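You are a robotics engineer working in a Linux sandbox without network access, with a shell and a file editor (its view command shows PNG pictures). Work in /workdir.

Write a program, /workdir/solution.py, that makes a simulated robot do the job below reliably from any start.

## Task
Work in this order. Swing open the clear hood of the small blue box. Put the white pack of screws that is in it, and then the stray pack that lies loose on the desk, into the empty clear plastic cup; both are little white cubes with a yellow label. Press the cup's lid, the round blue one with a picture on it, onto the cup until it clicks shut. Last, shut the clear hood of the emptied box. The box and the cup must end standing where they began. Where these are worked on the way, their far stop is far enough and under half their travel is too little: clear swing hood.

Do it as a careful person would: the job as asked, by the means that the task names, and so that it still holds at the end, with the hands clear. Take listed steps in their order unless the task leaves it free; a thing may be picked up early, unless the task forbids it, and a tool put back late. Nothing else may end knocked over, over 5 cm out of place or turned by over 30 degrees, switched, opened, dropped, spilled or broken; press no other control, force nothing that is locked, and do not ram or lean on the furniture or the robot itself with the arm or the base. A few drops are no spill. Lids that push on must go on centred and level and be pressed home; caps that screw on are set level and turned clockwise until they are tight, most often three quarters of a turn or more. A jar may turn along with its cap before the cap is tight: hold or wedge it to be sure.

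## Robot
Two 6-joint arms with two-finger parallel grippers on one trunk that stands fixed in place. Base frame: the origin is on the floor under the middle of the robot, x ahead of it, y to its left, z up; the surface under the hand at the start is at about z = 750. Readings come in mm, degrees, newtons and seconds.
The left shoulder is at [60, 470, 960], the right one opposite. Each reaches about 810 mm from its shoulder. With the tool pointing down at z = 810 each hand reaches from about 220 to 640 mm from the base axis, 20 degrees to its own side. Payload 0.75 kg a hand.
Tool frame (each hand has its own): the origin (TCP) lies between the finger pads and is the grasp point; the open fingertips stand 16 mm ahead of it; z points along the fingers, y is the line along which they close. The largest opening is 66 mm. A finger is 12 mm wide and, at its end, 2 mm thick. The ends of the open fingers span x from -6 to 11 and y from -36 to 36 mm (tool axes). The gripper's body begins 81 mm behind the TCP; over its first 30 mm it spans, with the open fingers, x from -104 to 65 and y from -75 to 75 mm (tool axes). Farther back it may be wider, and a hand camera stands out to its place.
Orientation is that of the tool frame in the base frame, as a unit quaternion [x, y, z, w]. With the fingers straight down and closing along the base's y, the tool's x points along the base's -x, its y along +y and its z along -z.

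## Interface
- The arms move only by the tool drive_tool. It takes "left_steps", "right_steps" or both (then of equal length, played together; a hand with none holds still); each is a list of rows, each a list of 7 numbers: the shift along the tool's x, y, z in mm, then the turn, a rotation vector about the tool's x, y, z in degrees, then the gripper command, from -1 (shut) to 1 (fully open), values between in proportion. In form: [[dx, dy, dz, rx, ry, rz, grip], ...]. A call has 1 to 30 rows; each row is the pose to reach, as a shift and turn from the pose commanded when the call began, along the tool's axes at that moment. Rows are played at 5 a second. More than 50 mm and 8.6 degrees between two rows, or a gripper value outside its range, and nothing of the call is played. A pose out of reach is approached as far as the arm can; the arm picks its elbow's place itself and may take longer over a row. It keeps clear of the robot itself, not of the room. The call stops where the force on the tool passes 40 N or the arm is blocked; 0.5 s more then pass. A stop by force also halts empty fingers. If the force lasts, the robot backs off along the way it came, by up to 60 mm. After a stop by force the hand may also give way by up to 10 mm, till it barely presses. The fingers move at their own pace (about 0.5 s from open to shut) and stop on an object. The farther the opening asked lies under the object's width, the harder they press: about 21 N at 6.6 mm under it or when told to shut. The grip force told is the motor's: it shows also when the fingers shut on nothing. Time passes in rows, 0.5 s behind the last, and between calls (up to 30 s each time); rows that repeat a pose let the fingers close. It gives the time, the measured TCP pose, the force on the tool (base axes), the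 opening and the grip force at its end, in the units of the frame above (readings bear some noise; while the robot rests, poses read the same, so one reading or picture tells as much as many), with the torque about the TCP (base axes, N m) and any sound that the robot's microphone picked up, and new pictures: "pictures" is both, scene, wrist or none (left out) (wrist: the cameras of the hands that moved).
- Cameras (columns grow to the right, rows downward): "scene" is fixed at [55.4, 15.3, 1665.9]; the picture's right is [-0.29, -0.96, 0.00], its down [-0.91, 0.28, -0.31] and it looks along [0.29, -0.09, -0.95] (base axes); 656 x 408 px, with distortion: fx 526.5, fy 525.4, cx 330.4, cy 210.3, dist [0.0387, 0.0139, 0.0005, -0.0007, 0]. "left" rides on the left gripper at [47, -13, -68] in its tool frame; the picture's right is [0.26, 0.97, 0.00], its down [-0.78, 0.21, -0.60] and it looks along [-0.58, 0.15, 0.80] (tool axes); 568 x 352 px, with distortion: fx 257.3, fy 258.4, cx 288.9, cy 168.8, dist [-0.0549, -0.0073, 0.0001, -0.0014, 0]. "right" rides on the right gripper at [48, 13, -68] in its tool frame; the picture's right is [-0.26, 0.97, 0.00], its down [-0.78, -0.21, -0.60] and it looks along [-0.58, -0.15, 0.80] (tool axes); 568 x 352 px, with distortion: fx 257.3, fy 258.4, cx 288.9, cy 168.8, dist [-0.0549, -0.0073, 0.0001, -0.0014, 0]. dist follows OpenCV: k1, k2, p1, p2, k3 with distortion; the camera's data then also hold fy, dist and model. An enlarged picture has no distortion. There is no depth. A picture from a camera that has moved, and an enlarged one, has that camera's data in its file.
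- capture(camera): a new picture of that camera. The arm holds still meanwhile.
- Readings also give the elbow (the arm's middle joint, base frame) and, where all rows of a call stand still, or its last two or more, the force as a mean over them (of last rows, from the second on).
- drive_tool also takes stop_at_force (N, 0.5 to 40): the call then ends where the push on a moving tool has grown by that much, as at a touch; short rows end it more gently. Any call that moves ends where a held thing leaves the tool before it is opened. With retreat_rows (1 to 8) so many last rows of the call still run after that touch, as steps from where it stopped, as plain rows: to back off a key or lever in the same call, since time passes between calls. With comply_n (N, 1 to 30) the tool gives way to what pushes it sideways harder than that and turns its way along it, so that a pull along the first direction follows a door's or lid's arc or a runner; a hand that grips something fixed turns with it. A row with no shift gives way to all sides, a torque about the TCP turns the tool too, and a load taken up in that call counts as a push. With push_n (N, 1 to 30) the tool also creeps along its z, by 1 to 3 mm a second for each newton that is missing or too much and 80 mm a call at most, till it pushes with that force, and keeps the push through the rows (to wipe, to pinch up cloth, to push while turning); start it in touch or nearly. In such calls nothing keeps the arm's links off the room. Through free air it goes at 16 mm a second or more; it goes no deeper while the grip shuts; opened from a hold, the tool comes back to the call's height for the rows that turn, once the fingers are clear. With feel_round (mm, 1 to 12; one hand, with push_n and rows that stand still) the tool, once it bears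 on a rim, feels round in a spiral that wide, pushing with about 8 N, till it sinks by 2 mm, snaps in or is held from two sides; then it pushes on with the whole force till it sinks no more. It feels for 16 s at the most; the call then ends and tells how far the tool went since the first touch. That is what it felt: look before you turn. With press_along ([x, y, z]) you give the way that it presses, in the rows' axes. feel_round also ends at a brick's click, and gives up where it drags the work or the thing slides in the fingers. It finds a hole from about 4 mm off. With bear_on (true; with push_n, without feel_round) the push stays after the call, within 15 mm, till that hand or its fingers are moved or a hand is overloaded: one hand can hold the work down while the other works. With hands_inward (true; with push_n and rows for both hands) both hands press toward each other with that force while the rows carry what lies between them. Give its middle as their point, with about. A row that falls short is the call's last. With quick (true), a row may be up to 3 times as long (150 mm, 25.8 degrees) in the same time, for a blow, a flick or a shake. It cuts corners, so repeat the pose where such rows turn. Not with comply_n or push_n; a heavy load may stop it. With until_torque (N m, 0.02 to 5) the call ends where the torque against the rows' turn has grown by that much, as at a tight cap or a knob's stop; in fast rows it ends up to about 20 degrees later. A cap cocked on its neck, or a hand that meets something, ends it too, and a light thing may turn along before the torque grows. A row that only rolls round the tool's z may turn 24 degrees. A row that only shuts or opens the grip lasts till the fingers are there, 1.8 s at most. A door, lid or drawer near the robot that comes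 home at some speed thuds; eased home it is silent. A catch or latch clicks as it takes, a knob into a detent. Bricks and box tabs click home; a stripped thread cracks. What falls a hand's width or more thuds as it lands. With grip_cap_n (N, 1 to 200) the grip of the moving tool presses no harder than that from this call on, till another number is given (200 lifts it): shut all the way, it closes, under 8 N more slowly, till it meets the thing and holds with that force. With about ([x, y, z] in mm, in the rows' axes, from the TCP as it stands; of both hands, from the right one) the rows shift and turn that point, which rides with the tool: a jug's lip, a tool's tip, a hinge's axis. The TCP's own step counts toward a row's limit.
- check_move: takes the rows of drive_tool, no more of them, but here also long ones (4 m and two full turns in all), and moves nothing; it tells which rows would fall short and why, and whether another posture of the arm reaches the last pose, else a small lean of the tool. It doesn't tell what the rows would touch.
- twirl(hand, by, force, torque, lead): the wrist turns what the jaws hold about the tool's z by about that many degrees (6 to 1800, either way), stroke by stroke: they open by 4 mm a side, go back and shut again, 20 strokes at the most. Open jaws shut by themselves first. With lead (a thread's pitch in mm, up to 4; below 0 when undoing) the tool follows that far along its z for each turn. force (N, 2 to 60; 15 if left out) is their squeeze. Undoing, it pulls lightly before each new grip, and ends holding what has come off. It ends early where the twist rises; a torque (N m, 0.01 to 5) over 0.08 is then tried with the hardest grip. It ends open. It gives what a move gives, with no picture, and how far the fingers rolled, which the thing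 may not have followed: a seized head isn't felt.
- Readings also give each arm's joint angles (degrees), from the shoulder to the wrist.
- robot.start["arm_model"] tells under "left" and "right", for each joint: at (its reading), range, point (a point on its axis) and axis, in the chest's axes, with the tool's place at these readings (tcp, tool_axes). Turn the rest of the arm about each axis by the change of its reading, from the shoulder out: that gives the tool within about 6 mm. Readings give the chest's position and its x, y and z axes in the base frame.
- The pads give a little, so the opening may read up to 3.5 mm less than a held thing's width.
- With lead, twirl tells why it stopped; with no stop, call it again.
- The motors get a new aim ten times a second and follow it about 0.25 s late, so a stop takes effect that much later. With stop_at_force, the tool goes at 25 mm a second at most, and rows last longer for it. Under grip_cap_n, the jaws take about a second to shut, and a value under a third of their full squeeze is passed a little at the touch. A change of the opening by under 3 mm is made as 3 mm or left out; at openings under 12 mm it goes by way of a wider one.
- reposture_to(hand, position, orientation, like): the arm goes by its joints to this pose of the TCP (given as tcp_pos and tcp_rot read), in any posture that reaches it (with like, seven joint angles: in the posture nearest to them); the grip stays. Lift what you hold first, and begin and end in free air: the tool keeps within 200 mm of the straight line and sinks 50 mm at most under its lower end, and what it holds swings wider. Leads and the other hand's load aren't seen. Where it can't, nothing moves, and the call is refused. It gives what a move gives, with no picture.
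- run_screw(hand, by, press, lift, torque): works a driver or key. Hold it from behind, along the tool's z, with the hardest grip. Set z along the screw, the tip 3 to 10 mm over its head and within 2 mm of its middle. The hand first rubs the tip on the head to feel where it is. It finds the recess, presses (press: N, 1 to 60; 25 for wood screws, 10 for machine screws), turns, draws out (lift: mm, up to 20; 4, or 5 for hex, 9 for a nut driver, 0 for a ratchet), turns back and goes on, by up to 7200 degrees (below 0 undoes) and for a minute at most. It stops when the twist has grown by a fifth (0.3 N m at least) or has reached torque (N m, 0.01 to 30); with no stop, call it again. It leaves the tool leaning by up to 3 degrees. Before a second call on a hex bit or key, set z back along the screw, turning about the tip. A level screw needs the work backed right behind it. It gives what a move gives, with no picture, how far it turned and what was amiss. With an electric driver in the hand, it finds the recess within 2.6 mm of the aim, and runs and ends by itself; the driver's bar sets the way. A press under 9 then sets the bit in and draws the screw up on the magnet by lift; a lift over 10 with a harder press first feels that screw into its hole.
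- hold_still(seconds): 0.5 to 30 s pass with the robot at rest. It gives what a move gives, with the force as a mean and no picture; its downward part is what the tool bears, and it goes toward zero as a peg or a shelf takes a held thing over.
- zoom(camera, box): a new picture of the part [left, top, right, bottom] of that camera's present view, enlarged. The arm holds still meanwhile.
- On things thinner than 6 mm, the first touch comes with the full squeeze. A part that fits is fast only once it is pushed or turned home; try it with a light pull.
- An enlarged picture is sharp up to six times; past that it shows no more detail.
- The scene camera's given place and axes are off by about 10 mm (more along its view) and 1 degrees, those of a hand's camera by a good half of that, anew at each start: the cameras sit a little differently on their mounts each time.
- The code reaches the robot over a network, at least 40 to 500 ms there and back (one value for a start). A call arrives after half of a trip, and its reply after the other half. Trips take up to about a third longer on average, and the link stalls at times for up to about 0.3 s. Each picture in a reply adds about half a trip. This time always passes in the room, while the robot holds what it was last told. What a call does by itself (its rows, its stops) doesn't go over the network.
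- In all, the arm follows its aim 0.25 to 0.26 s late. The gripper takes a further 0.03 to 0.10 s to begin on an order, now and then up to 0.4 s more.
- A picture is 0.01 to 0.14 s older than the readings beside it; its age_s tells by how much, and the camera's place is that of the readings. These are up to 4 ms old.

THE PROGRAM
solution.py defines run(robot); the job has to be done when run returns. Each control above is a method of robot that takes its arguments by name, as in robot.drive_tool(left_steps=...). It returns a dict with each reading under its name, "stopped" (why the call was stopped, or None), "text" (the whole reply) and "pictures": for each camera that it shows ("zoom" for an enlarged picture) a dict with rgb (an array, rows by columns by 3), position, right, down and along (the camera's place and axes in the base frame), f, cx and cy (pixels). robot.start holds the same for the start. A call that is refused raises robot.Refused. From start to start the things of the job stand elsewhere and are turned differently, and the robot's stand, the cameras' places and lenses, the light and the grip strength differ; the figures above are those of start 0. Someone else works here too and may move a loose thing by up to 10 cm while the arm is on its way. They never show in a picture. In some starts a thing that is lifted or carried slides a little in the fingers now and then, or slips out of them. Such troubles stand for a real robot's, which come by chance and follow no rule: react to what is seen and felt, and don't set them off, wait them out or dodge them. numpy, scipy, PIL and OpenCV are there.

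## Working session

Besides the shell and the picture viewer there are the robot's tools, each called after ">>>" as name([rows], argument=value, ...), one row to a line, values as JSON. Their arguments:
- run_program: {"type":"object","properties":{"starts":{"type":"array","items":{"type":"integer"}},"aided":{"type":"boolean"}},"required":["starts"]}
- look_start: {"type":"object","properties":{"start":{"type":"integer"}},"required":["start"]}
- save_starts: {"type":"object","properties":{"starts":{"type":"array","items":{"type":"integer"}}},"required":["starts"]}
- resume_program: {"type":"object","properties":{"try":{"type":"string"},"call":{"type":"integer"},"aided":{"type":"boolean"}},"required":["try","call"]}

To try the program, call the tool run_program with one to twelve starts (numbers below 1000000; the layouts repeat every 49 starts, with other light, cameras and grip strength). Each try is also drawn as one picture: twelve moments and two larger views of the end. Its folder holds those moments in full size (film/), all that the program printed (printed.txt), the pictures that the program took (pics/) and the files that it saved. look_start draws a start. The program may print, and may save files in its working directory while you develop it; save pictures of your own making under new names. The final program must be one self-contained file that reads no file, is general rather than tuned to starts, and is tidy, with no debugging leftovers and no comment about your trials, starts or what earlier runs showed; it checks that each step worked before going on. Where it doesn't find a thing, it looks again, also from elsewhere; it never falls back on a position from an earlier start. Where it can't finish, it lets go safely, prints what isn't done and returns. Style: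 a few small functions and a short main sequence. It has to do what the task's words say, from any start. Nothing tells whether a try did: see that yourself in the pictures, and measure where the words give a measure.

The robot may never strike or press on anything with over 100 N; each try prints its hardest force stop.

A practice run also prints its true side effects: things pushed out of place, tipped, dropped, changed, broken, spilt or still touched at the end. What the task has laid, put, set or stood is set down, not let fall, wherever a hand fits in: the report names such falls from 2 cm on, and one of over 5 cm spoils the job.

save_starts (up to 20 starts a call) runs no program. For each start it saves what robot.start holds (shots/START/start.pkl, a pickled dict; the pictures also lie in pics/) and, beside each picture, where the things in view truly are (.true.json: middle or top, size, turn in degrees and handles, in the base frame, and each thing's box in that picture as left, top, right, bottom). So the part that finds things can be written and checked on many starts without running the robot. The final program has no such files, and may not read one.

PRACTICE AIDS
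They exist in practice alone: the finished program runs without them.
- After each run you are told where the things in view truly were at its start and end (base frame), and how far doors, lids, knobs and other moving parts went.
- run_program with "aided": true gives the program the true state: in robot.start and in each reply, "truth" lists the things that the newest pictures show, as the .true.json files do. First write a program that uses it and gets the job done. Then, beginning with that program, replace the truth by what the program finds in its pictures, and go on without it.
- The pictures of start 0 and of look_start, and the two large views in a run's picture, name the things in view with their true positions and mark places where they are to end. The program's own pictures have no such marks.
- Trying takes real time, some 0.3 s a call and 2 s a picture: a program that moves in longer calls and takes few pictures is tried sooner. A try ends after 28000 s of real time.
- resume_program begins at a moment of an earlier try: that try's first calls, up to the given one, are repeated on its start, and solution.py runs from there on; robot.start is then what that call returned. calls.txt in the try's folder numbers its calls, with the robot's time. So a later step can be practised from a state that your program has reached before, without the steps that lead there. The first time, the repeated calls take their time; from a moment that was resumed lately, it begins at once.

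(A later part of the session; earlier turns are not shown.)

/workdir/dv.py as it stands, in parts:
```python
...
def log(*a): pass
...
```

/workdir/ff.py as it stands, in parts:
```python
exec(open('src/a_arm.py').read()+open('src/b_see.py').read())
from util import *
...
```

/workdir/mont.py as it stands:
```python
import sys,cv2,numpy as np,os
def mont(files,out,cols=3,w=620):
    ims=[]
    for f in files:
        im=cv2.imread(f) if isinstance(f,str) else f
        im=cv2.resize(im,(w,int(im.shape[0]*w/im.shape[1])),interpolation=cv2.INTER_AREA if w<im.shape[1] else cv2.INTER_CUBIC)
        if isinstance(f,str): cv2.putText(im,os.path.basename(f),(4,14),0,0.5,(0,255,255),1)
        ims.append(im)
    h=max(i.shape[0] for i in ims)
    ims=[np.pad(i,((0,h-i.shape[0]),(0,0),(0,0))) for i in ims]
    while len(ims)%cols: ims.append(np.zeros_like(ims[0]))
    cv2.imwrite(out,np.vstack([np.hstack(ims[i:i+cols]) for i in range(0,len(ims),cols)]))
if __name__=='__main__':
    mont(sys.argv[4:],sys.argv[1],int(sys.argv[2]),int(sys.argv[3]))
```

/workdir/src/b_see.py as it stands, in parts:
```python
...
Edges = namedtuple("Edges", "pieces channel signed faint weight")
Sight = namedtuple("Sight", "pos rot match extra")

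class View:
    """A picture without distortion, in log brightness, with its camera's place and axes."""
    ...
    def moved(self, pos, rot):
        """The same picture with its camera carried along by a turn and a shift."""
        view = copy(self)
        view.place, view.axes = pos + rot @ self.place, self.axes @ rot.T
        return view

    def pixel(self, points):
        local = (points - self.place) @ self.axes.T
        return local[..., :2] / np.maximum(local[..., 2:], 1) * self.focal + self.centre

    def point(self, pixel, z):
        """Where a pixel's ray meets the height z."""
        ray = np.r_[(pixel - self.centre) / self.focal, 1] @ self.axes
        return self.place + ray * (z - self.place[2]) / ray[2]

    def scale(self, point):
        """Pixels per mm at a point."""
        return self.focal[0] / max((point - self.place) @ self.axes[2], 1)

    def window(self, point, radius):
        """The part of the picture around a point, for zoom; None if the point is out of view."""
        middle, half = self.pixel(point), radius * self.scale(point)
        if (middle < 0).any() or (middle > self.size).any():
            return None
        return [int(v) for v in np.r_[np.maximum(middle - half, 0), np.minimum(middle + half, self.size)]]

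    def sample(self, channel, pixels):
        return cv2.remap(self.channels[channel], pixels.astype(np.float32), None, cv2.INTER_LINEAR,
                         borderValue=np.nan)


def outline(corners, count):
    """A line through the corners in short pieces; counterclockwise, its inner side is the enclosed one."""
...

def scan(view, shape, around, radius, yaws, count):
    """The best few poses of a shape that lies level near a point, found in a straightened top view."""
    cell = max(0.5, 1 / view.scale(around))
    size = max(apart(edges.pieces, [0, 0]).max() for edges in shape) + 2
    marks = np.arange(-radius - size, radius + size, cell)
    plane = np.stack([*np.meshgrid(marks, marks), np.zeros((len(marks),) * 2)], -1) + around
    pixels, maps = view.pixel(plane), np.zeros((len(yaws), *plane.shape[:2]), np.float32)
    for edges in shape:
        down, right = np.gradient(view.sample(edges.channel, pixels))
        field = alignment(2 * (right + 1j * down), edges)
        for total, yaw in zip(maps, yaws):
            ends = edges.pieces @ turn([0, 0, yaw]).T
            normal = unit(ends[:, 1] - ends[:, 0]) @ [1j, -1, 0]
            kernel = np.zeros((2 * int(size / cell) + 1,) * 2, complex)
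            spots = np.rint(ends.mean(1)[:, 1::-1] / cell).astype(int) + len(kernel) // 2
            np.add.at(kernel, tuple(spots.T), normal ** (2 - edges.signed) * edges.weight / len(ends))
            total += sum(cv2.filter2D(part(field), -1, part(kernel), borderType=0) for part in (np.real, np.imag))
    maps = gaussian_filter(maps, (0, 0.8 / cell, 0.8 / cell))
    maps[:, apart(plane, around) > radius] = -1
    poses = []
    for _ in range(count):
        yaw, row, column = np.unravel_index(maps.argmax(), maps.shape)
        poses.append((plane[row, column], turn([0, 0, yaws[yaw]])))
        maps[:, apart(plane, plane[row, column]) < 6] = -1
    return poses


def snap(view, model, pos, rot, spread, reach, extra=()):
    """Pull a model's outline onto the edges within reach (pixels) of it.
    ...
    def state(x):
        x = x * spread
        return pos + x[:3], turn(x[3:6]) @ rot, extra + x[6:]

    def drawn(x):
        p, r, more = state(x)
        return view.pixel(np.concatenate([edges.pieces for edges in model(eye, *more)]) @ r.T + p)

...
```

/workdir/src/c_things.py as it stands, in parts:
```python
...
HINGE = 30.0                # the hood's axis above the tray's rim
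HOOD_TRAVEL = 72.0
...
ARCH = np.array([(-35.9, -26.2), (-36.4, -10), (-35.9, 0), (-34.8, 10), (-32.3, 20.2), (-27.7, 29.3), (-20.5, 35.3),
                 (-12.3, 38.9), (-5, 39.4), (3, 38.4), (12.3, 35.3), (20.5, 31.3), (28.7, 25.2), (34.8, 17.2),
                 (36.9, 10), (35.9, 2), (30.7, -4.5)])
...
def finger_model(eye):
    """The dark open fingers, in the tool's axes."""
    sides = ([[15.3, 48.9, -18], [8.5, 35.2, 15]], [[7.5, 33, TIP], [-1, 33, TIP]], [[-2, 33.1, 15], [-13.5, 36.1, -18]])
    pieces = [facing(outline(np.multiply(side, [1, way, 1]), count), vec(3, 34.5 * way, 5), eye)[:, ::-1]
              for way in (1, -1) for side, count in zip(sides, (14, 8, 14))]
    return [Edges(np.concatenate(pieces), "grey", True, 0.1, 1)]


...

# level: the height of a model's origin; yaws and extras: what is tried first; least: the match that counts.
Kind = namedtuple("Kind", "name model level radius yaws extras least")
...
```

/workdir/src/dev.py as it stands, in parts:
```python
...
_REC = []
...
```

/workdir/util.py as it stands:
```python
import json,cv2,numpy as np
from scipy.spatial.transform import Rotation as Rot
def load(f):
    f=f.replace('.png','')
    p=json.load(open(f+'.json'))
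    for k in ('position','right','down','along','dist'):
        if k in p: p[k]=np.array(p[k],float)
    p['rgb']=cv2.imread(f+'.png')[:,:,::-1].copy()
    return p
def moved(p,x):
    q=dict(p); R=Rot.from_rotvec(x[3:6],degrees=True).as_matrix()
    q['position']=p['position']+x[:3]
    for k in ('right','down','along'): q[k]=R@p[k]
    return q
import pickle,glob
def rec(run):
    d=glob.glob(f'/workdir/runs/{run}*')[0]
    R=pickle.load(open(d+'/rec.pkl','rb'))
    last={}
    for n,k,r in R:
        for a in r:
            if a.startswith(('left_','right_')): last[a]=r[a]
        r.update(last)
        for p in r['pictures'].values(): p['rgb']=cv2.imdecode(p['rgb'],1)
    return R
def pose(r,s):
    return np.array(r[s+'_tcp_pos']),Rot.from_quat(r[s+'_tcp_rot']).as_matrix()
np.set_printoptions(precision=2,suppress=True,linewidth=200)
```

```bash
cd /workdir; python - <<'E'
from dv import *
st=pickle.load(open('shots/0/start.pkl','rb')); m=st['arm_model']['left']
print(np.array(m['point']),np.array(m['axis']),m['tcp'])
E
cat > src/a_arm.py <<'E'
from collections import namedtuple
from copy import copy
from itertools import product

import cv2
import numpy as np
from scipy.ndimage import gaussian_filter
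from scipy.optimize import least_squares
from scipy.spatial.transform import Rotation

DESK = 750.0
CRUISE = DESK + 180         # height of the TCP on its way over the things
UP = np.array([0.0, 0.0, 1.0])
TIP = np.array([3.2, 0.0, 16.0])    # between the fingertips, in the tool's axes
OPEN = 66.0
JOINTS = [0, 1, 3, 4, 5, 6]
# Degrees by which each joint trails its command, going up and going down.
FRICTION = {1: np.array([.12, .6, .45, .15, .15, .15]), -1: -np.array([.12, 1.35, .45, .15, .25, .15])}


class Trouble(Exception):
    """A step could not be done."""


def vec(*values):
    return np.array(values, float)


def unit(v):
    return v / np.linalg.norm(v, axis=-1, keepdims=True)


def apart(a, b):
    """Distance seen from above."""
    return np.linalg.norm(np.asarray(a)[..., :2] - np.asarray(b)[..., :2], axis=-1)


def at_height(point, z):
    return vec(point[0], point[1], z)


def heading(direction):
    return np.degrees(np.arctan2(direction[1], direction[0]))


def turn(rotvec):
    return cv2.Rodrigues(np.radians(vec(*rotvec)))[0]


def turn_of(matrix):
    return Rotation.from_matrix(matrix).as_rotvec(degrees=True)


def attitude(yaw, pitch=0.0):
    """Tool axes with the camera looking toward yaw and the fingers down, then leant that way by pitch."""
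    return turn([0, 0, yaw]) @ turn([0, -pitch, 0]) @ np.diag([-1.0, 1, -1])


# ---------------------------------------------------------------- arms

class Arm:
    """Moves one soft arm, leading each joint by its friction.

    bare is the tool's orientation as the motors read it; rot is the true one, off by skew.
    """

    def __init__(self, robot, side):
        self.robot, self.side = robot, side
        self.model = robot.start["arm_model"][side]
        self.chest = vec(*robot.start["chest position"])
        self.shoulder = self.chest + self.model["point"][1]
        self.wrist = np.array(self.model["tool_axes"]) @ (vec(*self.model["point"][5]) - self.model["tcp"])
        self.lead, self.skew, self.opening = dict(FRICTION), np.eye(3), OPEN
        self.read(robot.start)
        self.aim = (self.pos, self.bare)

    @property
    def rot(self):
        return self.bare @ self.skew

    def read(self, reply):
        self.reply = reply
        self.pos = vec(*reply[self.side + "_tcp_pos"])
        self.bare = Rotation.from_quat(reply[self.side + "_tcp_rot"]).as_matrix()
        self.joints = vec(*reply[self.side + "_joint angles"])[JOINTS]
        self.width = reply[self.side + "_width"]

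    def forward(self, joints):
        """Tool pose and Jacobian (mm and degrees per degree) at these joint angles."""
        rot, shift, axes, points = np.eye(3), self.chest, [], []
        for j, angle in zip(JOINTS, joints):
            axis, point = unit(vec(*self.model["axis"][j])), vec(*self.model["point"][j])
            axes.append(rot @ axis)
            points.append(rot @ point + shift)
            step = turn(axis * (angle - self.model["at"][j]))
            shift, rot = shift + rot @ (point - step @ point), rot @ step
        pos = rot @ self.model["tcp"] + shift
        jacobian = np.c_[np.radians(np.cross(axes, pos - points)), axes].T
        return pos, rot @ np.transpose(self.model["tool_axes"]), jacobian

    def inverse(self, pos, bare, joints):
        """Joint angles for a pose, the Jacobian there, and by how much they miss it."""
        for _ in range(40):
            now, axes, jacobian = self.forward(joints)
            miss = np.r_[pos - now, turn_of(bare @ axes.T)]
            if np.linalg.norm(miss) < 0.02:
                break
            step = np.linalg.solve(jacobian.T @ jacobian + 1e-3 * np.eye(6), jacobian.T @ miss)
            joints = np.clip(joints + step / max(1, np.abs(step).max() / 15),
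                             *np.array(self.model["range"])[JOINTS].T)
        return joints, jacobian, np.linalg.norm(miss)

    def reaches(self, pos, rot):
        """Is the pose within reach, with the elbow and the wrist well bent?"""
        bare = rot @ self.skew.T
        if np.linalg.norm(pos + bare @ self.wrist - self.shoulder) > 585:
            return False
        joints, _, miss = self.inverse(pos, bare, vec(*self.model["at"])[JOINTS])
        return miss < 0.5 and 20 < joints[4] < 118 and abs(joints[5]) < 150

    def bearing(self, point):
        return heading(point - self.shoulder)

    def send(self, poses, **options):
        """Command these poses as they are."""
        for first in range(0, len(poses), 30):
            part, (pos, bare) = poses[first:first + 30], self.aim
            rows = [[*(bare.T @ (p - pos)), *turn_of(bare.T @ r), self.opening / 33 - 1] for p, r in part]
            self.read(self.robot.drive_tool(**{self.side + "_steps": np.array(rows).tolist()}, **options))
            self.aim = part[-1]
            if self.reply["stopped"] or "out of reach" in self.reply["text"]:
                self.aim = (self.pos, self.bare)
                raise Trouble(f"the {self.side} arm was stopped: {self.reply['stopped'] or 'out of reach'}")

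    def lag(self):
        """How far each joint trails its command."""
        miss = np.r_[self.aim[0] - self.pos, turn_of(self.aim[1] @ self.bare.T)]
        return np.linalg.lstsq(self.forward(self.joints)[2], miss, rcond=1e-3)[0]

    def follow(self, poses, free=True, **options):
        """Pass through the poses; in free air, learn the joints' friction from how they end."""
        joints = mark = self.inverse(self.pos, self.bare, self.joints)[0]
        lead, run, commands = np.clip(self.lag(), -2.5, 2.5), np.zeros(6), []
        for pos, rot in poses:
            joints, jacobian, _ = self.inverse(pos, rot @ self.skew.T, joints)
            change = np.where(np.abs(joints - mark) > 0.06, joints - mark, 0)
            for way in (1, -1):
                lead = np.where(change * way > 0, self.lead[way], lead)
            run, mark = np.where(run * change < 0, change, run + change), mark + change
            extra = jacobian @ lead
            commands.append((pos + extra[:3], turn(extra[3:]) @ rot @ self.skew.T))
        self.send(commands + commands[-1:], **options)
        if free:
            for way in (1, -1):
                lag = np.clip(self.lag(), FRICTION[way] - 0.6, FRICTION[way] + 0.6)
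                self.lead[way] = np.where(run * way > 0, 0.4 * self.lead[way] + 0.6 * lag, self.lead[way])

    def line(self, pos, rot, step):
        """Poses from here to there, slowing toward the end."""
        shift, twist = pos - self.pos, turn_of(rot @ self.rot.T)
        count = int(1.3 * max(np.linalg.norm(shift) / step, np.linalg.norm(twist) / 5)) + 1
        parts = 1 - np.linspace(1, 0, count + 1)[1:] ** 1.3
        return [(self.pos + shift * s, turn(twist * s) @ self.rot) for s in parts]

    def move(self, pos, rot=None, step=20, within=np.inf, **options):
        """Go straight to a pose, and correct till the reading is within so many mm of it."""
        rot = self.rot if rot is None else rot
        for _ in range(4):
            self.follow(self.line(pos, rot, step), **options)
            log(self.side, 'move', pos, 'err', self.pos - pos, turn_of(self.rot @ rot.T), 'F', vec(*self.reply[self.side + '_contact_force']), 'w', self.width) #DBG
            if np.linalg.norm(self.pos - pos) < within:
                break

    def grip(self, opening, force=200):
        self.opening = opening
        self.send([self.aim] * (4 if force == 200 else 9), grip_cap_n=force)
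        log(self.side, 'grip', opening, force, '->', self.width, self.reply[self.side + '_gripper_force']) #DBG
        return self.width
E
sed -i 's/\[7.5, 33, TIP\], \[-1, 33, TIP\]/[7.5, 33, 16], [-1, 33, 16]/' src/c_things.py
python - <<'E'
from dv import *
class Rb: start=pickle.load(open('shots/0/start.pkl','rb'))
A=Arm(Rb,'left'); print(A.wrist)
for p,o in ((vec(260,440,1040),attitude(0)),(vec(410,75,773),attitude(0,57)),(vec(350,75,930),attitude(0,57)),(vec(510,25,773),attitude(0,57)),(vec(450,25,930),attitude(0,57)),(vec(410,125,773),attitude(0,57)),(vec(350,125,930),attitude(0,57)),(vec(540,25,830),attitude(0,30)),(vec(540,25,830),attitude(0,40)),(vec(350,-100,773),attitude(-50,57))):
    print(p,A.reaches(p,o),A.inverse(p,o,A.joints)[0],np.linalg.norm(p+o@A.wrist-A.shoulder))
E
```

```text
[[ 60.  470.  -48. ]
 [ 60.  470.    0. ]
 [ 60.  470.    0. ]
 [144.6 395.6 284.3]
 [294.6 263.8 272.1]
 [369.5 197.9 265.9]
 [368.7 198.8 161.2]] [[ 0.    0.   -1.  ]
 [ 0.66  0.75  0.  ]
 [ 0.    0.    0.  ]
 [ 0.66  0.75  0.  ]
 [-0.75  0.66  0.06]
 [ 0.66  0.75  0.  ]
 [ 0.01 -0.01  1.  ]] [367.9, 199.6, 66.2]
[  -0.1    -0.04 -199.71]
[ 260.  440. 1040.] True [  8.47 -29.82 121.76   0.01  88.11   8.43] 345.20634237657066
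[410.  75. 773.] True [ 65.18  46.3   97.57 -87.18  49.63 135.32] 441.97030008262857
[350.  75. 930.] True [ 72.75  22.53 103.24 -69.63  58.65 114.81] 420.8810065574199
[510.  25. 773.] True [ 57.57  59.05  68.13 -77.04  46.56 112.1 ] 532.7622530512906
[450.  25. 930.] True [ 63.42  36.35  78.79 -65.96  55.17  99.44] 503.6255491949804
[410. 125. 773.] True [ 62.1   41.77 109.14 -95.98  48.15 144.73] 397.9366898831129
[350. 125. 930.] True [ 70.43  15.46 114.92 -73.52  55.46 119.33] 374.3750588391098
[540.  25. 830.] False [ 49.47  60.3   40.05 -25.54  61.66  58.13] 586.7817720241629
[540.  25. 830.] True [ 51.66  56.17  52.19 -39.91  51.73  71.47] 567.5522095958605
[ 350. -100.  773.] False [  67.55   51.51   85.18 -129.39   19.09  140.74] 484.08450642274704
```

```bash
cd /workdir; sed -i 's/self.shoulder) > 585/self.shoulder) > 592/; s/abs(joints\[5\]) < 150/abs(joints[5]) < 162/' src/a_arm.py
python - <<'E'
s=open('src/b_see.py').read()
old=s[s.index("    def window("):s.index("    def sample(")]
s=s.replace(old,'''    def window(self, point, radius):
        """The part of the picture around a point, for zoom."""
        half = np.minimum(radius * self.scale(point), self.size / 2)
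        middle = np.clip(self.pixel(point), half, self.size - half)
        return [int(v) for v in np.r_[middle - half, middle + half]]

''')
old=s[s.index("    def point("):s.index("    def scale(")]
s=s.replace(old,'')
s=s.replace('"pos rot match extra"','"kind pos rot match extra"')
s=s.replace("    p, r, more = state(x)\n    return Sight(p, r, match, more)","    return Sight(None, *state(x), match)").replace('"kind pos rot match extra"','"kind pos rot extra match"')
open('src/b_see.py','w').write(s)
s=open('src/c_things.py').read()
s=s[:s.index("# level: the height")]+'''# level: the height of a model's origin; top: of the thing; yaws and extras: what is tried first;
# least: the match that counts as seen; lean: how well a sight tells the upright, in degrees.
Kind = namedtuple("Kind", "name model level top radius yaws extras least lean")
PACK = Kind("pack", pack_model, DESK + 21.5, DESK + 22, 18, range(-45, 45, 10), [()], 0.6, 20)
BOXED = PACK._replace(level=PACK.level + 4)
CUP = Kind("cup", cup_model, DESK + 89.5, DESK + 90, 28, [0], [()], 0.3, 1.0)
LID = Kind("lid", lid_model, DESK + 116, DESK + 116, 32, [0], [()], 0.5, 0.4)
SEALED = LID._replace(name="shut cup", level=DESK + 93, top=DESK + 93)
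BOX = Kind("box", box_model, DESK + 8, DESK + 82, 55, range(-24, 25, 6), [(a,) for a in (0, 18, 36, 54, 72)], 0.35, 1.0)


def recognise(view, kind, near, radius, avoid=(), lean=3.0):
    """The best sight of a thing near a point; its match tells whether it is there at all."""
    near, reach = at_height(near, kind.level), np.clip(2.5 * view.scale(near), 3, 14)
    flat = [edges for edges in kind.model(500 * UP) if np.abs(edges.pieces[..., 2]).max() < 5]

    def best(starts):
        sights = [snap(view, kind.model, pos, rot, [5, 5, 1.5, lean, lean, 6] + [12] * len(extra), reach, extra)
                  for pos, rot, extra in starts]
        return max(sights, key=lambda sight: sight.match)._replace(kind=kind)

    sight = best((pos, rot, kind.extras[0]) for pos, rot in scan(view, flat, near, radius, kind.yaws, avoid))
    return best((sight.pos, sight.rot, extra) for extra in kind.extras)
'''
open('src/c_things.py','w').write(s)
s=open('src/b_see.py').read()
s=s.replace("def scan(view, shape, around, radius, yaws, count):","def scan(view, shape, around, radius, yaws, avoid):").replace("for _ in range(count):","for _ in range(3):")
s=s.replace("    poses = []\n","    for other in avoid:\n        maps[:, apart(plane, other.pos) < other.kind.radius] = -1\n    poses = []\n")
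open('src/b_see.py','w').write(s)
E
cat > src/d_hand.py <<'E'


# ---------------------------------------------------------------- hands

def hull(opening):
    """Points on the outside of a hand, in the tool's axes."""
    fingers = [(x, way * y, 16 - back) for back in range(0, 65, 8) for way in (1, -1)
               for x in (8.2 + 0.21 * back, -1.7 - 0.35 * back) for y in (opening / 2, opening / 2 + 1.5 + 0.41 * back)]
    camera = product((38, 55), range(-36, 37, 12), [-65])
    body = product(np.linspace(-104, 65, 12), np.linspace(-75, 75, 11), (-81, -130))
    wrist = product((-45, 0, 45), (-45, 0, 45), range(-150, -251, -25))
    return np.array([*fingers, *camera, *body, *wrist])


def clearance(points, things):
    """How far these points keep from the things, each taken as a column on the desk."""
    return min([np.maximum(apart(points, thing.pos) - thing.kind.radius, points[..., 2] - thing.kind.top).min()
                for thing in things], default=np.inf)


class Hand(Arm):
    """An arm with its camera, which it sets right by the sight of its own fingers."""

    def __init__(self, robot, side):
        self.pictures, self.mount, self.earlier = [], None, None
        super().__init__(robot, side)
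        self.camera = self.in_tool(View(robot.start["pictures"][side]))

    def read(self, reply):
        super().read(reply)
        picture = (reply.get("pictures") or {}).get(self.side)
        if picture and self.width > OPEN - 1:
            self.pictures.append(picture)
            self.mount, self.pictured = None, (self.pos, self.bare)

    def in_tool(self, view, pose=None):
        pos, bare = pose or (self.pos, self.bare)
        return view.moved(-bare.T @ pos, bare.T)

    def in_room(self, view):
        """A view given in the tool's axes, from where the camera truly is."""
        if self.mount is None:
            blend = np.mean([picture["rgb"] for picture in self.pictures], 0)
            fingers = self.in_tool(View({**self.pictures[-1], "rgb": blend}), self.pictured)
            self.mount = max((snap(fingers, finger_model, vec(*shift), np.eye(3), [6, 6, 6, .4, .4, .4], 12)
                              for shift in product((-9, 0, 9), (-9, 0, 9), (-7, 7))), key=lambda sight: sight.match)
            log(self.side, 'mount', len(self.pictures), self.mount.pos, self.mount.match) #DBG
        return view.moved(-self.mount.rot.T @ self.mount.pos, self.mount.rot.T).moved(self.pos, self.rot)

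    def look(self, point, radius):
        box = self.in_room(self.camera).window(point, radius)
        return self.in_room(self.in_tool(View(self.robot.zoom(camera=self.side, box=box)["pictures"]["zoom"])))

    def straighten(self, sight):
        """Learn the hand's skew from a sight: things stand upright, and stay put while the hand moves."""
        offset, axes = (sight.pos - self.pos) @ self.rot, self.rot.T @ sight.rot
        kind, pos, bare, then = self.earlier or (None, self.pos, self.bare, offset)
        same = kind is sight.kind and apart(pos + bare @ self.skew @ then, sight.pos) < 4 + np.linalg.norm(pos - self.pos) / 7

        def misfit(twist):
            skew = self.skew @ turn(twist)
            drift = self.pos + self.bare @ skew @ offset - pos - bare @ skew @ then
            return np.r_[np.degrees((self.bare @ skew @ axes)[:2, 2]) / sight.kind.lean, same * drift / 1.2, twist / 3]

        self.skew = self.skew @ turn(least_squares(misfit, np.zeros(3), diff_step=1e-3).x)
        self.earlier = sight.kind, self.pos, self.bare, offset
        return sight._replace(pos=self.pos + self.rot @ offset, rot=turn([0, 0, heading(self.rot @ axes[:, 0])]))

    def sight(self, thing, radius=20, avoid=()):
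        """Where a thing is now, if it is near where it was."""
        sight = recognise(self.look(thing.pos, thing.kind.radius + radius), thing.kind, thing.pos, radius, avoid)
        log(self.side, 'sight', sight.kind.name, sight.pos, turn_of(sight.rot), sight.extra, sight.match) #DBG
        if sight.match < thing.kind.least:
            raise Trouble(f"the {thing.kind.name} is not where it was")
        sight = self.straighten(sight)
        log('   ->', sight.pos, 'skew', turn_of(self.skew), TRUTH(self.robot, sight)) #DBG
        return sight

    def travel(self, pos, rot):
        """Go up, across and down to a pose."""
        if self.pos[2] < CRUISE - 10 and apart(self.pos, pos) > 40:
            self.move(at_height(self.pos, CRUISE))
        watch = {"pictures": "wrist"} if len(self.pictures) < 7 else {}
        if abs(self.pos[1] - pos[1]) > 200:
            corner = vec(min(self.pos[0], pos[0], 300), max(self.pos[1], pos[1], key=abs), CRUISE + 50)
            self.move(vec(corner[0], min(self.pos[1], pos[1], key=abs), corner[2]), attitude(self.bearing(pos) / 2), 35, **watch)
        if pos[2] < CRUISE - 10 and apart(self.pos, pos) > 40:
            self.move(at_height(pos, CRUISE), rot, 30, **watch)
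        self.move(pos, rot, 30, **watch)

    def park(self):
        """Take the hand aside, out of the scene camera's and the other arm's way."""
        place = self.shoulder + (vec(200, -30, 80) if self.side == "left" else vec(240, -130, 80))
        if np.linalg.norm(self.pos - place) > 20:
            self.travel(place, attitude(self.bearing(place)))
E
cat > src/e_job.py <<'E'


# ---------------------------------------------------------------- the job

class Job:
    """The two hands, and where the things were last seen."""

    def __init__(self, robot):
        self.robot, self.things, self.homes = robot, {}, {}
        self.left, self.right = Hand(robot, "left"), Hand(robot, "right")

    def others(self, *names):
        return [thing for name, thing in self.things.items() if name not in names]

    def see(self, hand, name, radius=20):
        self.things[name] = hand.sight(self.things[name], radius)
        return self.things[name]


def survey(job, wanted):
    """Find things in enlarged views of the scene camera."""
    job.left.park()
    job.right.park()
    overview = View(job.robot.capture(camera="scene")["pictures"]["scene"])

    def enlarged(point, radius):
        return View(job.robot.zoom(camera="scene", box=overview.window(point, radius))["pictures"]["zoom"])

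    centres = [vec(x, y, DESK + 50) for x in (290, 490) for y in (-400, -200, 0, 200)]
    tiles = [enlarged(centre, 160) for centre in centres]
    for name, kind in wanted.items():
        sights = [recognise(tile, kind, centre, 145, job.others(name), 0.7) for tile, centre in zip(tiles, centres)]
        sight = max(sights, key=lambda sight: sight.match)
        log('survey', name, sight.pos, np.array(sorted(s.match for s in sights)) * 100, TRUTH(job.robot, sight)) #DBG
        job.things[name] = sight._replace(pos=at_height(sight.pos, kind.level), rot=turn([0, 0, heading(sight.rot[:, 0])]))


def choose(hand, places, rots, things, opening):
    """The first attitude in which the hand reaches each place of its fingertips and keeps clear of the things."""
    points = hull(opening) - TIP
    for margin in (18, 8):
        for rot in rots:
            tcps = [place - rot @ TIP for place in places]
            if all(clearance(place + points @ rot.T, things) > margin for place in places) and all(
                    hand.reaches(pos, rot) for pos in tcps + [at_height(tcp, CRUISE) for tcp in tcps]):
                return rot
    return None


def attitudes(bearing, yaws, pitches):
    """Attitudes in the order of liking: upright first, and facing away from the shoulder."""
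    pairs = [((yaw - bearing + 180) % 360 - 180, pitch) for yaw in yaws for pitch in pitches]
    return [attitude(bearing + yaw, pitch) for yaw, pitch in sorted(pairs, key=lambda p: abs(p[0]) + 10 * abs(p[1]))]


def must(value, complaint):
    if value is None or value is False:
        raise Trouble(complaint)
    return value


def home_in(job, hand, name, rot, gaps):
    """Come down on a thing along the fingers, looking at it from each of these distances."""
    thing = job.things[name]
    hand.travel(thing.pos - gaps[0] * rot[:, 2], rot)
    thing = job.see(hand, name, 55)
    for gap in gaps[1:]:
        hand.move(thing.pos - gap * rot[:, 2], rot)
        thing = job.see(hand, name)
    return thing


# ---- the hood

def on_box(box, x, z):
    """A point in the box's middle plane, measured from the hood's axis."""
    return box.pos + box.rot @ [x, 0, HINGE + z]


def hood_top(box, x):
    arch = outline(np.insert(ARCH, 1, 0, 1), 120)[:, 0] @ turn([0, box.extra[0], 0]).T
    return arch[np.abs(arch[:, 0] - x) < 1.5, 2].max()


def view_box(job, fresh=False):
    hand, box = job.left, job.things["box"]
    hand.opening = OPEN
    for offset in ([-65, 0, 140], [-20, 0, 105])[not fresh:]:
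        rots = attitudes(0, [0], (0, 10, 20, 30, 40))
        rot = must(choose(hand, [box.pos + 15 * UP], rots, [], OPEN), "the box is out of reach")
        hand.travel(on_box(box, 0, -15) - rot @ offset, rot)
        box = job.see(hand, "box", 45 if fresh else 35)
    return box


def finger_on_hood(job, x):
    """Bring the half-shut fingers just over the hood; gives the offset of the TCP from their lower edge."""
    hand, box = job.left, job.things["box"]
    rots = attitudes(0, [heading(box.rot[:, 0])], (0, 10, 20, 30, 40))
    rot = must(choose(hand, [on_box(box, -30, 22), on_box(box, 30, 22)], rots, job.others("box"), 34), "the hood is out of reach")
    edge = -rot @ [8.2, 0, 16]
    hand.opening = 34
    hand.move(on_box(box, x, 58) + edge, rot)
    hand.move(on_box(box, x, hood_top(box, x) + 4) + edge, rot, 8)
    return edge, rot


def press_hood(job, x, slant):
    """Press on the hood beside its axis, harder and harder, till it gives."""
    hand, box = job.left, job.things["box"]
    edge, rot = finger_on_hood(job, x)
    touch = on_box(box, x, hood_top(box, x)) + edge
    for depth in range(4, 45, 4):
        hand.follow([(touch + box.rot @ [slant * depth, 0, -depth], rot)], False)
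        log('press', depth, hand.pos - touch, vec(*hand.reply['left_contact_force']), STATE(job.robot)) #DBG
        if hand.pos[2] < touch[2] - 7 or "click" in hand.reply["text"]:
            break
    hand.move(at_height(hand.pos, touch[2] + 25), rot, 8)


def stroke_hood(job, path):
    """Bear lightly on the hood and take it along a path of (x, y, z) from its axis."""
    hand, box = job.left, job.things["box"]
    edge, rot = finger_on_hood(job, path[0][0])
    points = outline([(x, y, HINGE + z - 9) for x, y, z in path], 12)
    points = np.r_[points[:1, 0], points[:1, 0], points[:, 1]]
    hand.follow([(box.pos + box.rot @ point + edge, rot) for point in points], False)
    log('stroke', path, hand.pos - edge - on_box(box, 0, 0), vec(*hand.reply['left_contact_force']), STATE(job.robot)) #DBG
    hand.move(hand.pos + 25 * UP, rot, 6)


def off_home(job):
    box = job.things["box"]
    return (job.homes["box"] - box.pos) @ box.rot


def open_hood(job):
    box = view_box(job, True)
    job.homes.setdefault("box", box.pos)
    for _ in range(6):
        angle = box.extra[0]
        if angle > HOOD_TRAVEL - 6:
            return
        if angle < 10:
            press_hood(job, 18, 0.3)
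        else:
            roll, (back, side, _) = 0.66 * (HOOD_TRAVEL - angle), off_home(job)
            start = -min(roll / 2, 14)
            stroke_hood(job, [(start, 0, hood_top(box, start)), (start + roll + max(back, 5), side, 34)])
        box = view_box(job)
    raise Trouble("the hood does not open")


def shut_hood(job):
    box = view_box(job, True)
    for _ in range(7):
        angle, (back, side, _) = box.extra[0], off_home(job)
        if angle > 25:
            turns = np.radians(np.linspace(0.45, -0.55, 6) * angle)
            stroke_hood(job, [(38.5 * np.sin(a), 0, 38.5 * np.cos(a)) for a in turns])
        elif not job.homes.get("latched"):
            press_hood(job, -24, -0.3)
            job.homes["latched"] = True
        elif np.hypot(back, side) > 4:
            stroke_hood(job, [(-14, 0, 38), (back - 14, side, 38)])
        else:
            return
        box = view_box(job)
    raise Trouble("the hood does not shut")


# ---- the packs

def free_spots(job, name, room):
    """Places on the desk before the box with this much room round them, the nearest first."""
    box, thing = job.things["box"], job.things[name]
    spots = [at_height(on_box(box, x, 0), DESK) + [0, y, 0] for x in range(-170, -50, 20) for y in range(-400, 1, 20)]
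    spots = [spot for spot in spots if clearance(spot, job.others(name)) > room]
    return sorted(spots, key=lambda spot: apart(spot, thing.pos))


def unbox(job):
    hand, box = job.left, job.things["box"]
    job.things["pack"] = box._replace(kind=BOXED, pos=at_height(box.pos, BOXED.level))
    pack = job.see(hand, "pack", 30)
    del job.things["pack"]
    inside = (pack.pos - box.pos) @ box.rot
    log('pack in box', inside, heading(box.rot.T @ pack.rot[:, 0])) #DBG
    rot = attitude(heading(box.rot[:, 0]), 57)
    tips = on_box(box, inside[0] - 5, -23) + box.rot[:, 1] * inside[1]
    grasp = tips - rot @ [0, 0, 16]
    hand.move(at_height(hand.pos, CRUISE))
    hand.opening = 38
    hand.travel(grasp - 60 * rot[:, 2], rot)
    hand.move(grasp - 35 * rot[:, 2], rot, within=1.5)
    LOOK(job, hand, tips) #DBG
    hand.move(grasp, rot, 6)
    LOOK(job, hand, tips) #DBG
    must(22 < hand.grip(0, 12) < 31, "the pack is not in the fingers")
    hand.move(grasp - 55 * rot[:, 2] + 2 * UP, rot, 6)
    LOOK(job, hand, hand.pos + 16 * rot[:, 2]) #DBG
    job.things["pack"] = pack
    for spot in free_spots(job, "pack", 55):
        tips = at_height(spot, grasp[2] - 4 - 6)
        rots = [attitude(yaw, 57) for yaw in (0, 15, -15, 30)]
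        if job.right.reaches(at_height(spot, CRUISE), attitude(job.right.bearing(spot))):
            rot = choose(hand, [tips], rots, job.others("pack"), 40)
            if rot is not None:
                break
    else:
        raise Trouble("there is no room for the pack")
    place = at_height(spot - rot[:, 2] * 20, grasp[2] - 4)
    hand.travel(place + 25 * UP, rot)
    hand.move(place, rot, 6)
    hand.grip(44)
    job.things["pack"] = pack._replace(kind=PACK, pos=at_height(spot, PACK.level), rot=turn([0, 0, heading(rot[:, 2])]))
    hand.move(place + 40 * UP, rot, 10)
    hand.opening = OPEN
    hand.park()


def take_pack(job, hand, name):
    pack = job.things[name]
    yaws = heading(pack.rot[:, 0]) + np.arange(4) * 90
    rots = attitudes(hand.bearing(pack.pos), yaws, (0, 15, 30))
    rot = must(choose(hand, [pack.pos - 8 * UP], rots, job.others(name), 44), "no way to the pack")
    hand.opening = OPEN
    pack = home_in(job, hand, name, rot, (160, 90, 45))
    rot = turn([0, 0, (heading(pack.rot[:, 0]) - heading(rot[:, 1]) + 45) % 90 - 45]) @ rot
    grasp = at_height(pack.pos, PACK.top - 8) - rot @ TIP
    hand.opening = 44
    hand.move(grasp - 18 * rot[:, 2], rot, within=1.5)
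    hand.move(grasp, rot, 6)
    must(22 < hand.grip(0, 12) < 31, "the pack is not in the fingers")
    hand.move(grasp + 30 * UP, rot, 8)
    LOOK(job, hand, hand.pos + 16 * rot[:, 2]) #DBG
    del job.things[name]


def drop_in_cup(job, name):
    hand = job.right
    take_pack(job, hand, name)
    cup = job.things["cup"]
    rots = attitudes(hand.bearing(cup.pos), range(0, 360, 30), [0])
    rot = must(choose(hand, [cup.pos - 15 * UP], rots, job.others("cup"), 34), "no way to the cup")
    cup = home_in(job, hand, "cup", rot, (105, 60))
    hand.move(cup.pos + 22 * UP - rot @ TIP, rot, within=1.5)
    hand.move(cup.pos - 15 * UP - rot @ TIP, rot, 6)
    LOOK(job, hand, cup.pos) #DBG
    hand.grip(31)
    hand.move(cup.pos + 40 * UP - rot @ TIP, rot, 8)
    hand.opening = OPEN
    hand.move(cup.pos + 70 * UP, rot)
    LOOK(job, hand, cup.pos) #DBG


# ---- the lid and the cup

def pinch(job, hand, name, rot, depth, force):
    """Take a round thing by its rim; the fingers come down beside it and slide in level."""
    hand.opening = OPEN
    thing = home_in(job, hand, name, rot, (110, 55))
    aside = unit(at_height(rot[:, 0], 0))
    hand.move(thing.pos + 24 * aside + 8 * UP - rot @ TIP, rot)
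    hand.move(thing.pos + 24 * aside - depth * UP - rot @ TIP, rot, 6, within=1.5)
    thing = job.see(hand, name, 10)
    hand.move(thing.pos - depth * UP - rot @ TIP, rot, 5)
    LOOK(job, hand, thing.pos) #DBG
    width = hand.grip(0, force)
    must(2 * thing.kind.radius - 9 < width < 2 * thing.kind.radius + 1, f"the {name} is not in the fingers")
    return thing


def fit_lid(job):
    hand, lid, cup = job.right, job.things["lid"], job.things["cup"]
    rots = attitudes(hand.bearing(cup.pos), range(0, 360, 30), [0])
    over_cup = must(choose(hand, [cup.pos - 8 * UP], rots, job.others("cup", "lid"), OPEN), "no way to the cup")
    cup = home_in(job, hand, "cup", over_cup, (90, 35))
    rots = attitudes(hand.bearing(lid.pos), [hand.bearing(lid.pos)], (0, 10, 20))
    rot = must(choose(hand, [lid.pos - 9 * UP], rots, job.others("lid"), OPEN), "no way to the lid")
    lid = pinch(job, hand, "lid", rot, 9, 15)
    hand.move(hand.pos + 30 * UP, rot, 6)
    view = hand.look(lid.pos + 30 * UP, 45)
    held = snap(view, lid_model, lid.pos + 30 * UP, np.eye(3), [3, 3, 3, 5, 5, .01], 12)
    offset, axes = (held.pos - hand.pos) @ hand.rot, hand.rot.T @ held.rot
    log('held', offset, turn_of(held.rot), held.match) #DBG
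    up = over_cup @ axes[:, 2]
    rot = turn(np.degrees(np.cross(up, UP))) @ over_cup
    seat = cup.pos + 3 * UP - rot @ offset
    hand.travel(seat + 40 * UP, rot)
    LOOK(job, hand, cup.pos) #DBG
    hand.move(seat + 12 * UP, rot, 6, within=1)
    for depth in range(-6, 45, 4):
        hand.follow([(seat - depth * UP, rot)], False)
        log('lid', depth, hand.pos - seat, vec(*hand.reply['right_contact_force']), hand.width, STATE(job.robot)) #DBG
        if "click" in hand.reply["text"]:
            break
    hand.move(hand.pos + UP, rot)
    hand.grip(OPEN)
    hand.move(seat + 50 * UP, rot, 8)
    LOOK(job, hand, cup.pos) #DBG
    hand.park()


def run(robot):
    job = Job(robot)
    survey(job, {"box": BOX, "lid": LID, "stray": PACK, "cup": CUP})
    open_hood(job)
    unbox(job)
    drop_in_cup(job, "pack")
    drop_in_cup(job, "stray")
    fit_lid(job)
    shut_hood(job)
    job.left.park()
E
cat > src/x_util.py <<'E'


def _truth(robot):
    T = {}
    for n, k, r in _REC:
        for t in r.get('truth') or []:
            nm = t['name']
            T.setdefault(nm, {})
        for nm in {t['name'] for t in r.get('truth') or []}:
            T[nm] = [t for t in r['truth'] if t['name'] == nm]
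    return T
def TRUTH(robot, s):
    nm = {'pack': 'sealed pack of screws', 'cup': 'clear water cup', 'lid': 'blue cup lid', 'shut cup': 'blue cup lid', 'box': 'clear swing hood'}[s.kind.name]
    L = _truth(robot).get(nm)
    if not L: return ''
    t = min(L, key=lambda t: apart(t.get('pivot', t['centre']), s.pos))
    return 'TRUE err %s %s' % (np.round((s.pos - t.get('pivot', t['centre']))[:2], 1), t.get('now', ''))
def STATE(robot):
    if 'truth' not in robot.start: return ''
    r = _REC[-1][2]
    return [(t['name'].split()[-1], *((t['now'], t['pivot']) if 'now' in t else (t['centre'], t['tilt']))) for t in r.get('truth') or [] if any(w in t['name'] for w in ('hood', 'pack', 'cup')) and 'box' not in t['name']]
def LOOK(job, hand, p):
    hand.look(p, 60)
    log('LOOK', STATE(job.robot))
E
cat > build.sh <<'E'
#!/bin/bash
cd /workdir; cat src/a_arm.py src/b_see.py src/c_things.py src/d_hand.py src/e_job.py $1 src/x_util.py src/dev.py > solution.py; python -m pyflakes solution.py 2>/dev/null; python -m py_compile solution.py
E
chmod +x build.sh; ./build.sh
```

```text
(no output)
```

>>> run_program(starts=[13,23], aided=true)

```text
start 13: the program ran to its end; ended at 66 s after 28 calls; force stops 0; side effects: none; picture: runs/012_start13/film.png
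truly, at the start (base frame, mm): clear swing hood middle [518.0, 75.0, 803.0], turned to -0.0 degrees (shut 0.0, open 72.0); sealed pack of screws middle [517.0, 75.0, 765.0], turned -90.0 degrees; clear water cup middle [424.0, -112.0, 795.0], turned 102.0 degrees; sealed pack of screws middle [320.0, -227.0, 761.0], turned -13.0 degrees; blue cup lid middle [480.0, -250.0, 863.0], turned -90.0 degrees; white talc bottle middle [480.0, -250.0, 803.0], turned -90.0 degrees; blue bottle cap middle [588.0, 279.0, 1061.0], turned -50.0 degrees; blue swing-hood box middle [529.0, 75.0, 772.0], turned -90.0 degrees; large water bottle middle [588.0, 279.0, 907.0], turned -50.0 degrees; loudspeaker module middle [584.0, -168.0, 755.0], turned -87.0 degrees
truly, at the end (base frame, mm): clear swing hood middle [562.0, 67.0, 803.0], turned to -0.0 degrees (shut 0.0, open 72.0); sealed pack of screws middle [561.0, 68.0, 765.0], turned -91.0 degrees; clear water cup middle [424.0, -112.0, 795.0], turned 102.0 degrees; sealed pack of screws middle [320.0, -227.0, 761.0], turned -13.0 degrees; blue swing-hood box middle [573.0, 68.0, 772.0], turned -91.0 degrees; large water bottle middle [588.0, 279.0, 907.0], turned -50.0 degrees; red precision screwdriver middle [659.0, -46.0, 754.0], turned -131.0 degrees; blue bottle cap middle [588.0, 279.0, 1061.0], turned -50.0 degrees; small black screwdriver middle [704.0, 43.0, 753.0], turned 58.0 degrees; steel wristwatch middle [782.0, 62.0, 899.0], turned -62.0 degrees; blue pry stick middle [723.0, 15.0, 753.0], turned -120.0 degrees; clear tool bag middle [725.0, 19.0, 755.0]; loudspeaker module middle [584.0, -168.0, 755.0], turned -87.0 degrees; white phone battery middle [633.0, -146.0, 755.0], turned -87.0 degrees; blue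 cup lid middle [480.0, -250.0, 863.0], turned -90.0 degrees; opened grey phone middle [647.0, -145.0, 753.0], turned -87.0 degrees
truly, parts that move: clear swing hood turns from 0 (shut) to 72 (open) degrees: -0 at the start, -0 to -0 on the way, -0 at the end; watch bracelet end turns from 0 (shut) to 100 (open) degrees: -0 at the start, -0 to -0 on the way, -0 at the end
ions)
    ~~~~~~~~~^^^^^^^^^^^^^^^^^^^^^^^^^^^^^^^^^^^^^
  File "solution.py", line 129, in send
    self.read(self.robot.drive_tool(**{self.side + "_steps": np.array(rows).tolist()}, **options))
              ~~~~~~~~~~~~~~~~~~~~~^^^^^^^^^^^^^^^^^^^^^^^^^^^^^^^^^^^^^^^^^^^^^^^^^^^^^^^^^^^^^^
  File "solution.py", line 860, in g
    r = f(**kw); _REC.append((n, kw, {**r, 'pictures': {c: dict(p) for c, p in (r.get('pictures') or {}).items()}}))
           ~~~~~~~~~~~~^^
Refused: row 1 steps farther than a row can; nothing moved

start 23: the program ran to its end; ended at 119 s after 79 calls; force stops 0; side effects: hood box was pushed out of place; picture: runs/012_start23/film.png
truly, at the start (base frame, mm): clear swing hood middle [468.0, 75.0, 803.0], turned to -0.0 degrees (shut 0.0, open 72.0); sealed pack of screws middle [467.0, 75.0, 765.0], turned -90.0 degrees; clear water cup middle [300.0, -184.0, 795.0], turned 178.0 degrees; sealed pack of screws middle [292.0, -349.0, 761.0], turned 48.0 degrees; blue cup lid middle [430.0, -250.0, 863.0], turned -90.0 degrees; white talc bottle middle [430.0, -250.0, 803.0], turned -90.0 degrees; blue bottle cap middle [538.0, 279.0, 1061.0], turned -50.0 degrees; blue swing-hood box middle [479.0, 75.0, 772.0], turned -90.0 degrees; large water bottle middle [538.0, 279.0, 907.0], turned -50.0 degrees; loudspeaker module middle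 [534.0, -168.0, 755.0], turned -87.0 degrees; used tissue wad middle [596.0, -201.0, 753.0]; white phone battery middle [583.0, -146.0, 755.0], turned -87.0 degrees; red precision screwdriver middle [609.0, -46.0, 754.0], turned -131.0 degrees; opened grey phone middle [597.0, -145.0, 753.0], turned -87.0 degrees; short side strap middle [522.0, -459.0, 757.0]; green main board middle [616.0, -300.0, 755.0], turned 112.0 degrees
truly, at the end (base frame, mm): clear swing hood middle [409.0, 65.0, 803.0], turned to -0.0 degrees (shut 0.0, open 72.0); sealed pack of screws middle [412.0, 66.0, 765.0], turned -90.0 degrees; clear water cup middle [300.0, -184.0, 795.0], turned 178.0 degrees; sealed pack of screws middle [292.0, -349.0, 761.0], turned 48.0 degrees; blue swing-hood box middle [420.0, 66.0, 772.0], turned -87.0 degrees; large water bottle middle [538.0, 279.0, 907.0], turned -50.0 degrees; red precision screwdriver middle [609.0, -46.0, 754.0], turned -131.0 degrees; small black screwdriver middle [654.0, 43.0, 753.0], turned 58.0 degrees; blue pry stick middle [673.0, 15.0, 753.0], turned -120.0 degrees; loudspeaker module middle [534.0, -168.0, 755.0], turned -87.0 degrees; clear tool bag middle [675.0, 19.0, 755.0]; white phone battery middle [583.0, -146.0, 755.0], turned -87.0 degrees; blue bottle cap middle [538.0, 279.0, 1061.0], turned -50.0 degrees; opened grey phone middle [597.0, -145.0, 753.0], turned -87.0 degrees; blue cup lid middle [430.0, -250.0, 863.0], turned -90.0 degrees; steel wristwatch middle [732.0, 63.0, 899.0], turned -62.0 degrees
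truly, parts that move: clear swing hood turns from 0 (shut) to 72 (open) degrees: -0 at the start, -0 to 0.3 on the way, -0 at the end; warmer switch slides from 0 (shut) to 16 (open) mm: -0 at the start, -0 to -0 on the way, -0 at the end; watch bracelet end turns from 0 (shut) to 100 (open) degrees: -0 at the start, -0 to -0 on the way, -0 at the end
Traceback (most recent call last):
  File "solution.py", line 868, in run
    _run(_Proxy(robot))
    ~~~~^^^^^^^^^^^^^^^
  File "solution.py", line 808, in run
    open_hood(job)
    ~~~~~~~~~^^^^^
  File "solution.py", line 651, in open_hood
    raise Trouble("the hood does not open")
<run_path>.Trouble: the hood does not open
```

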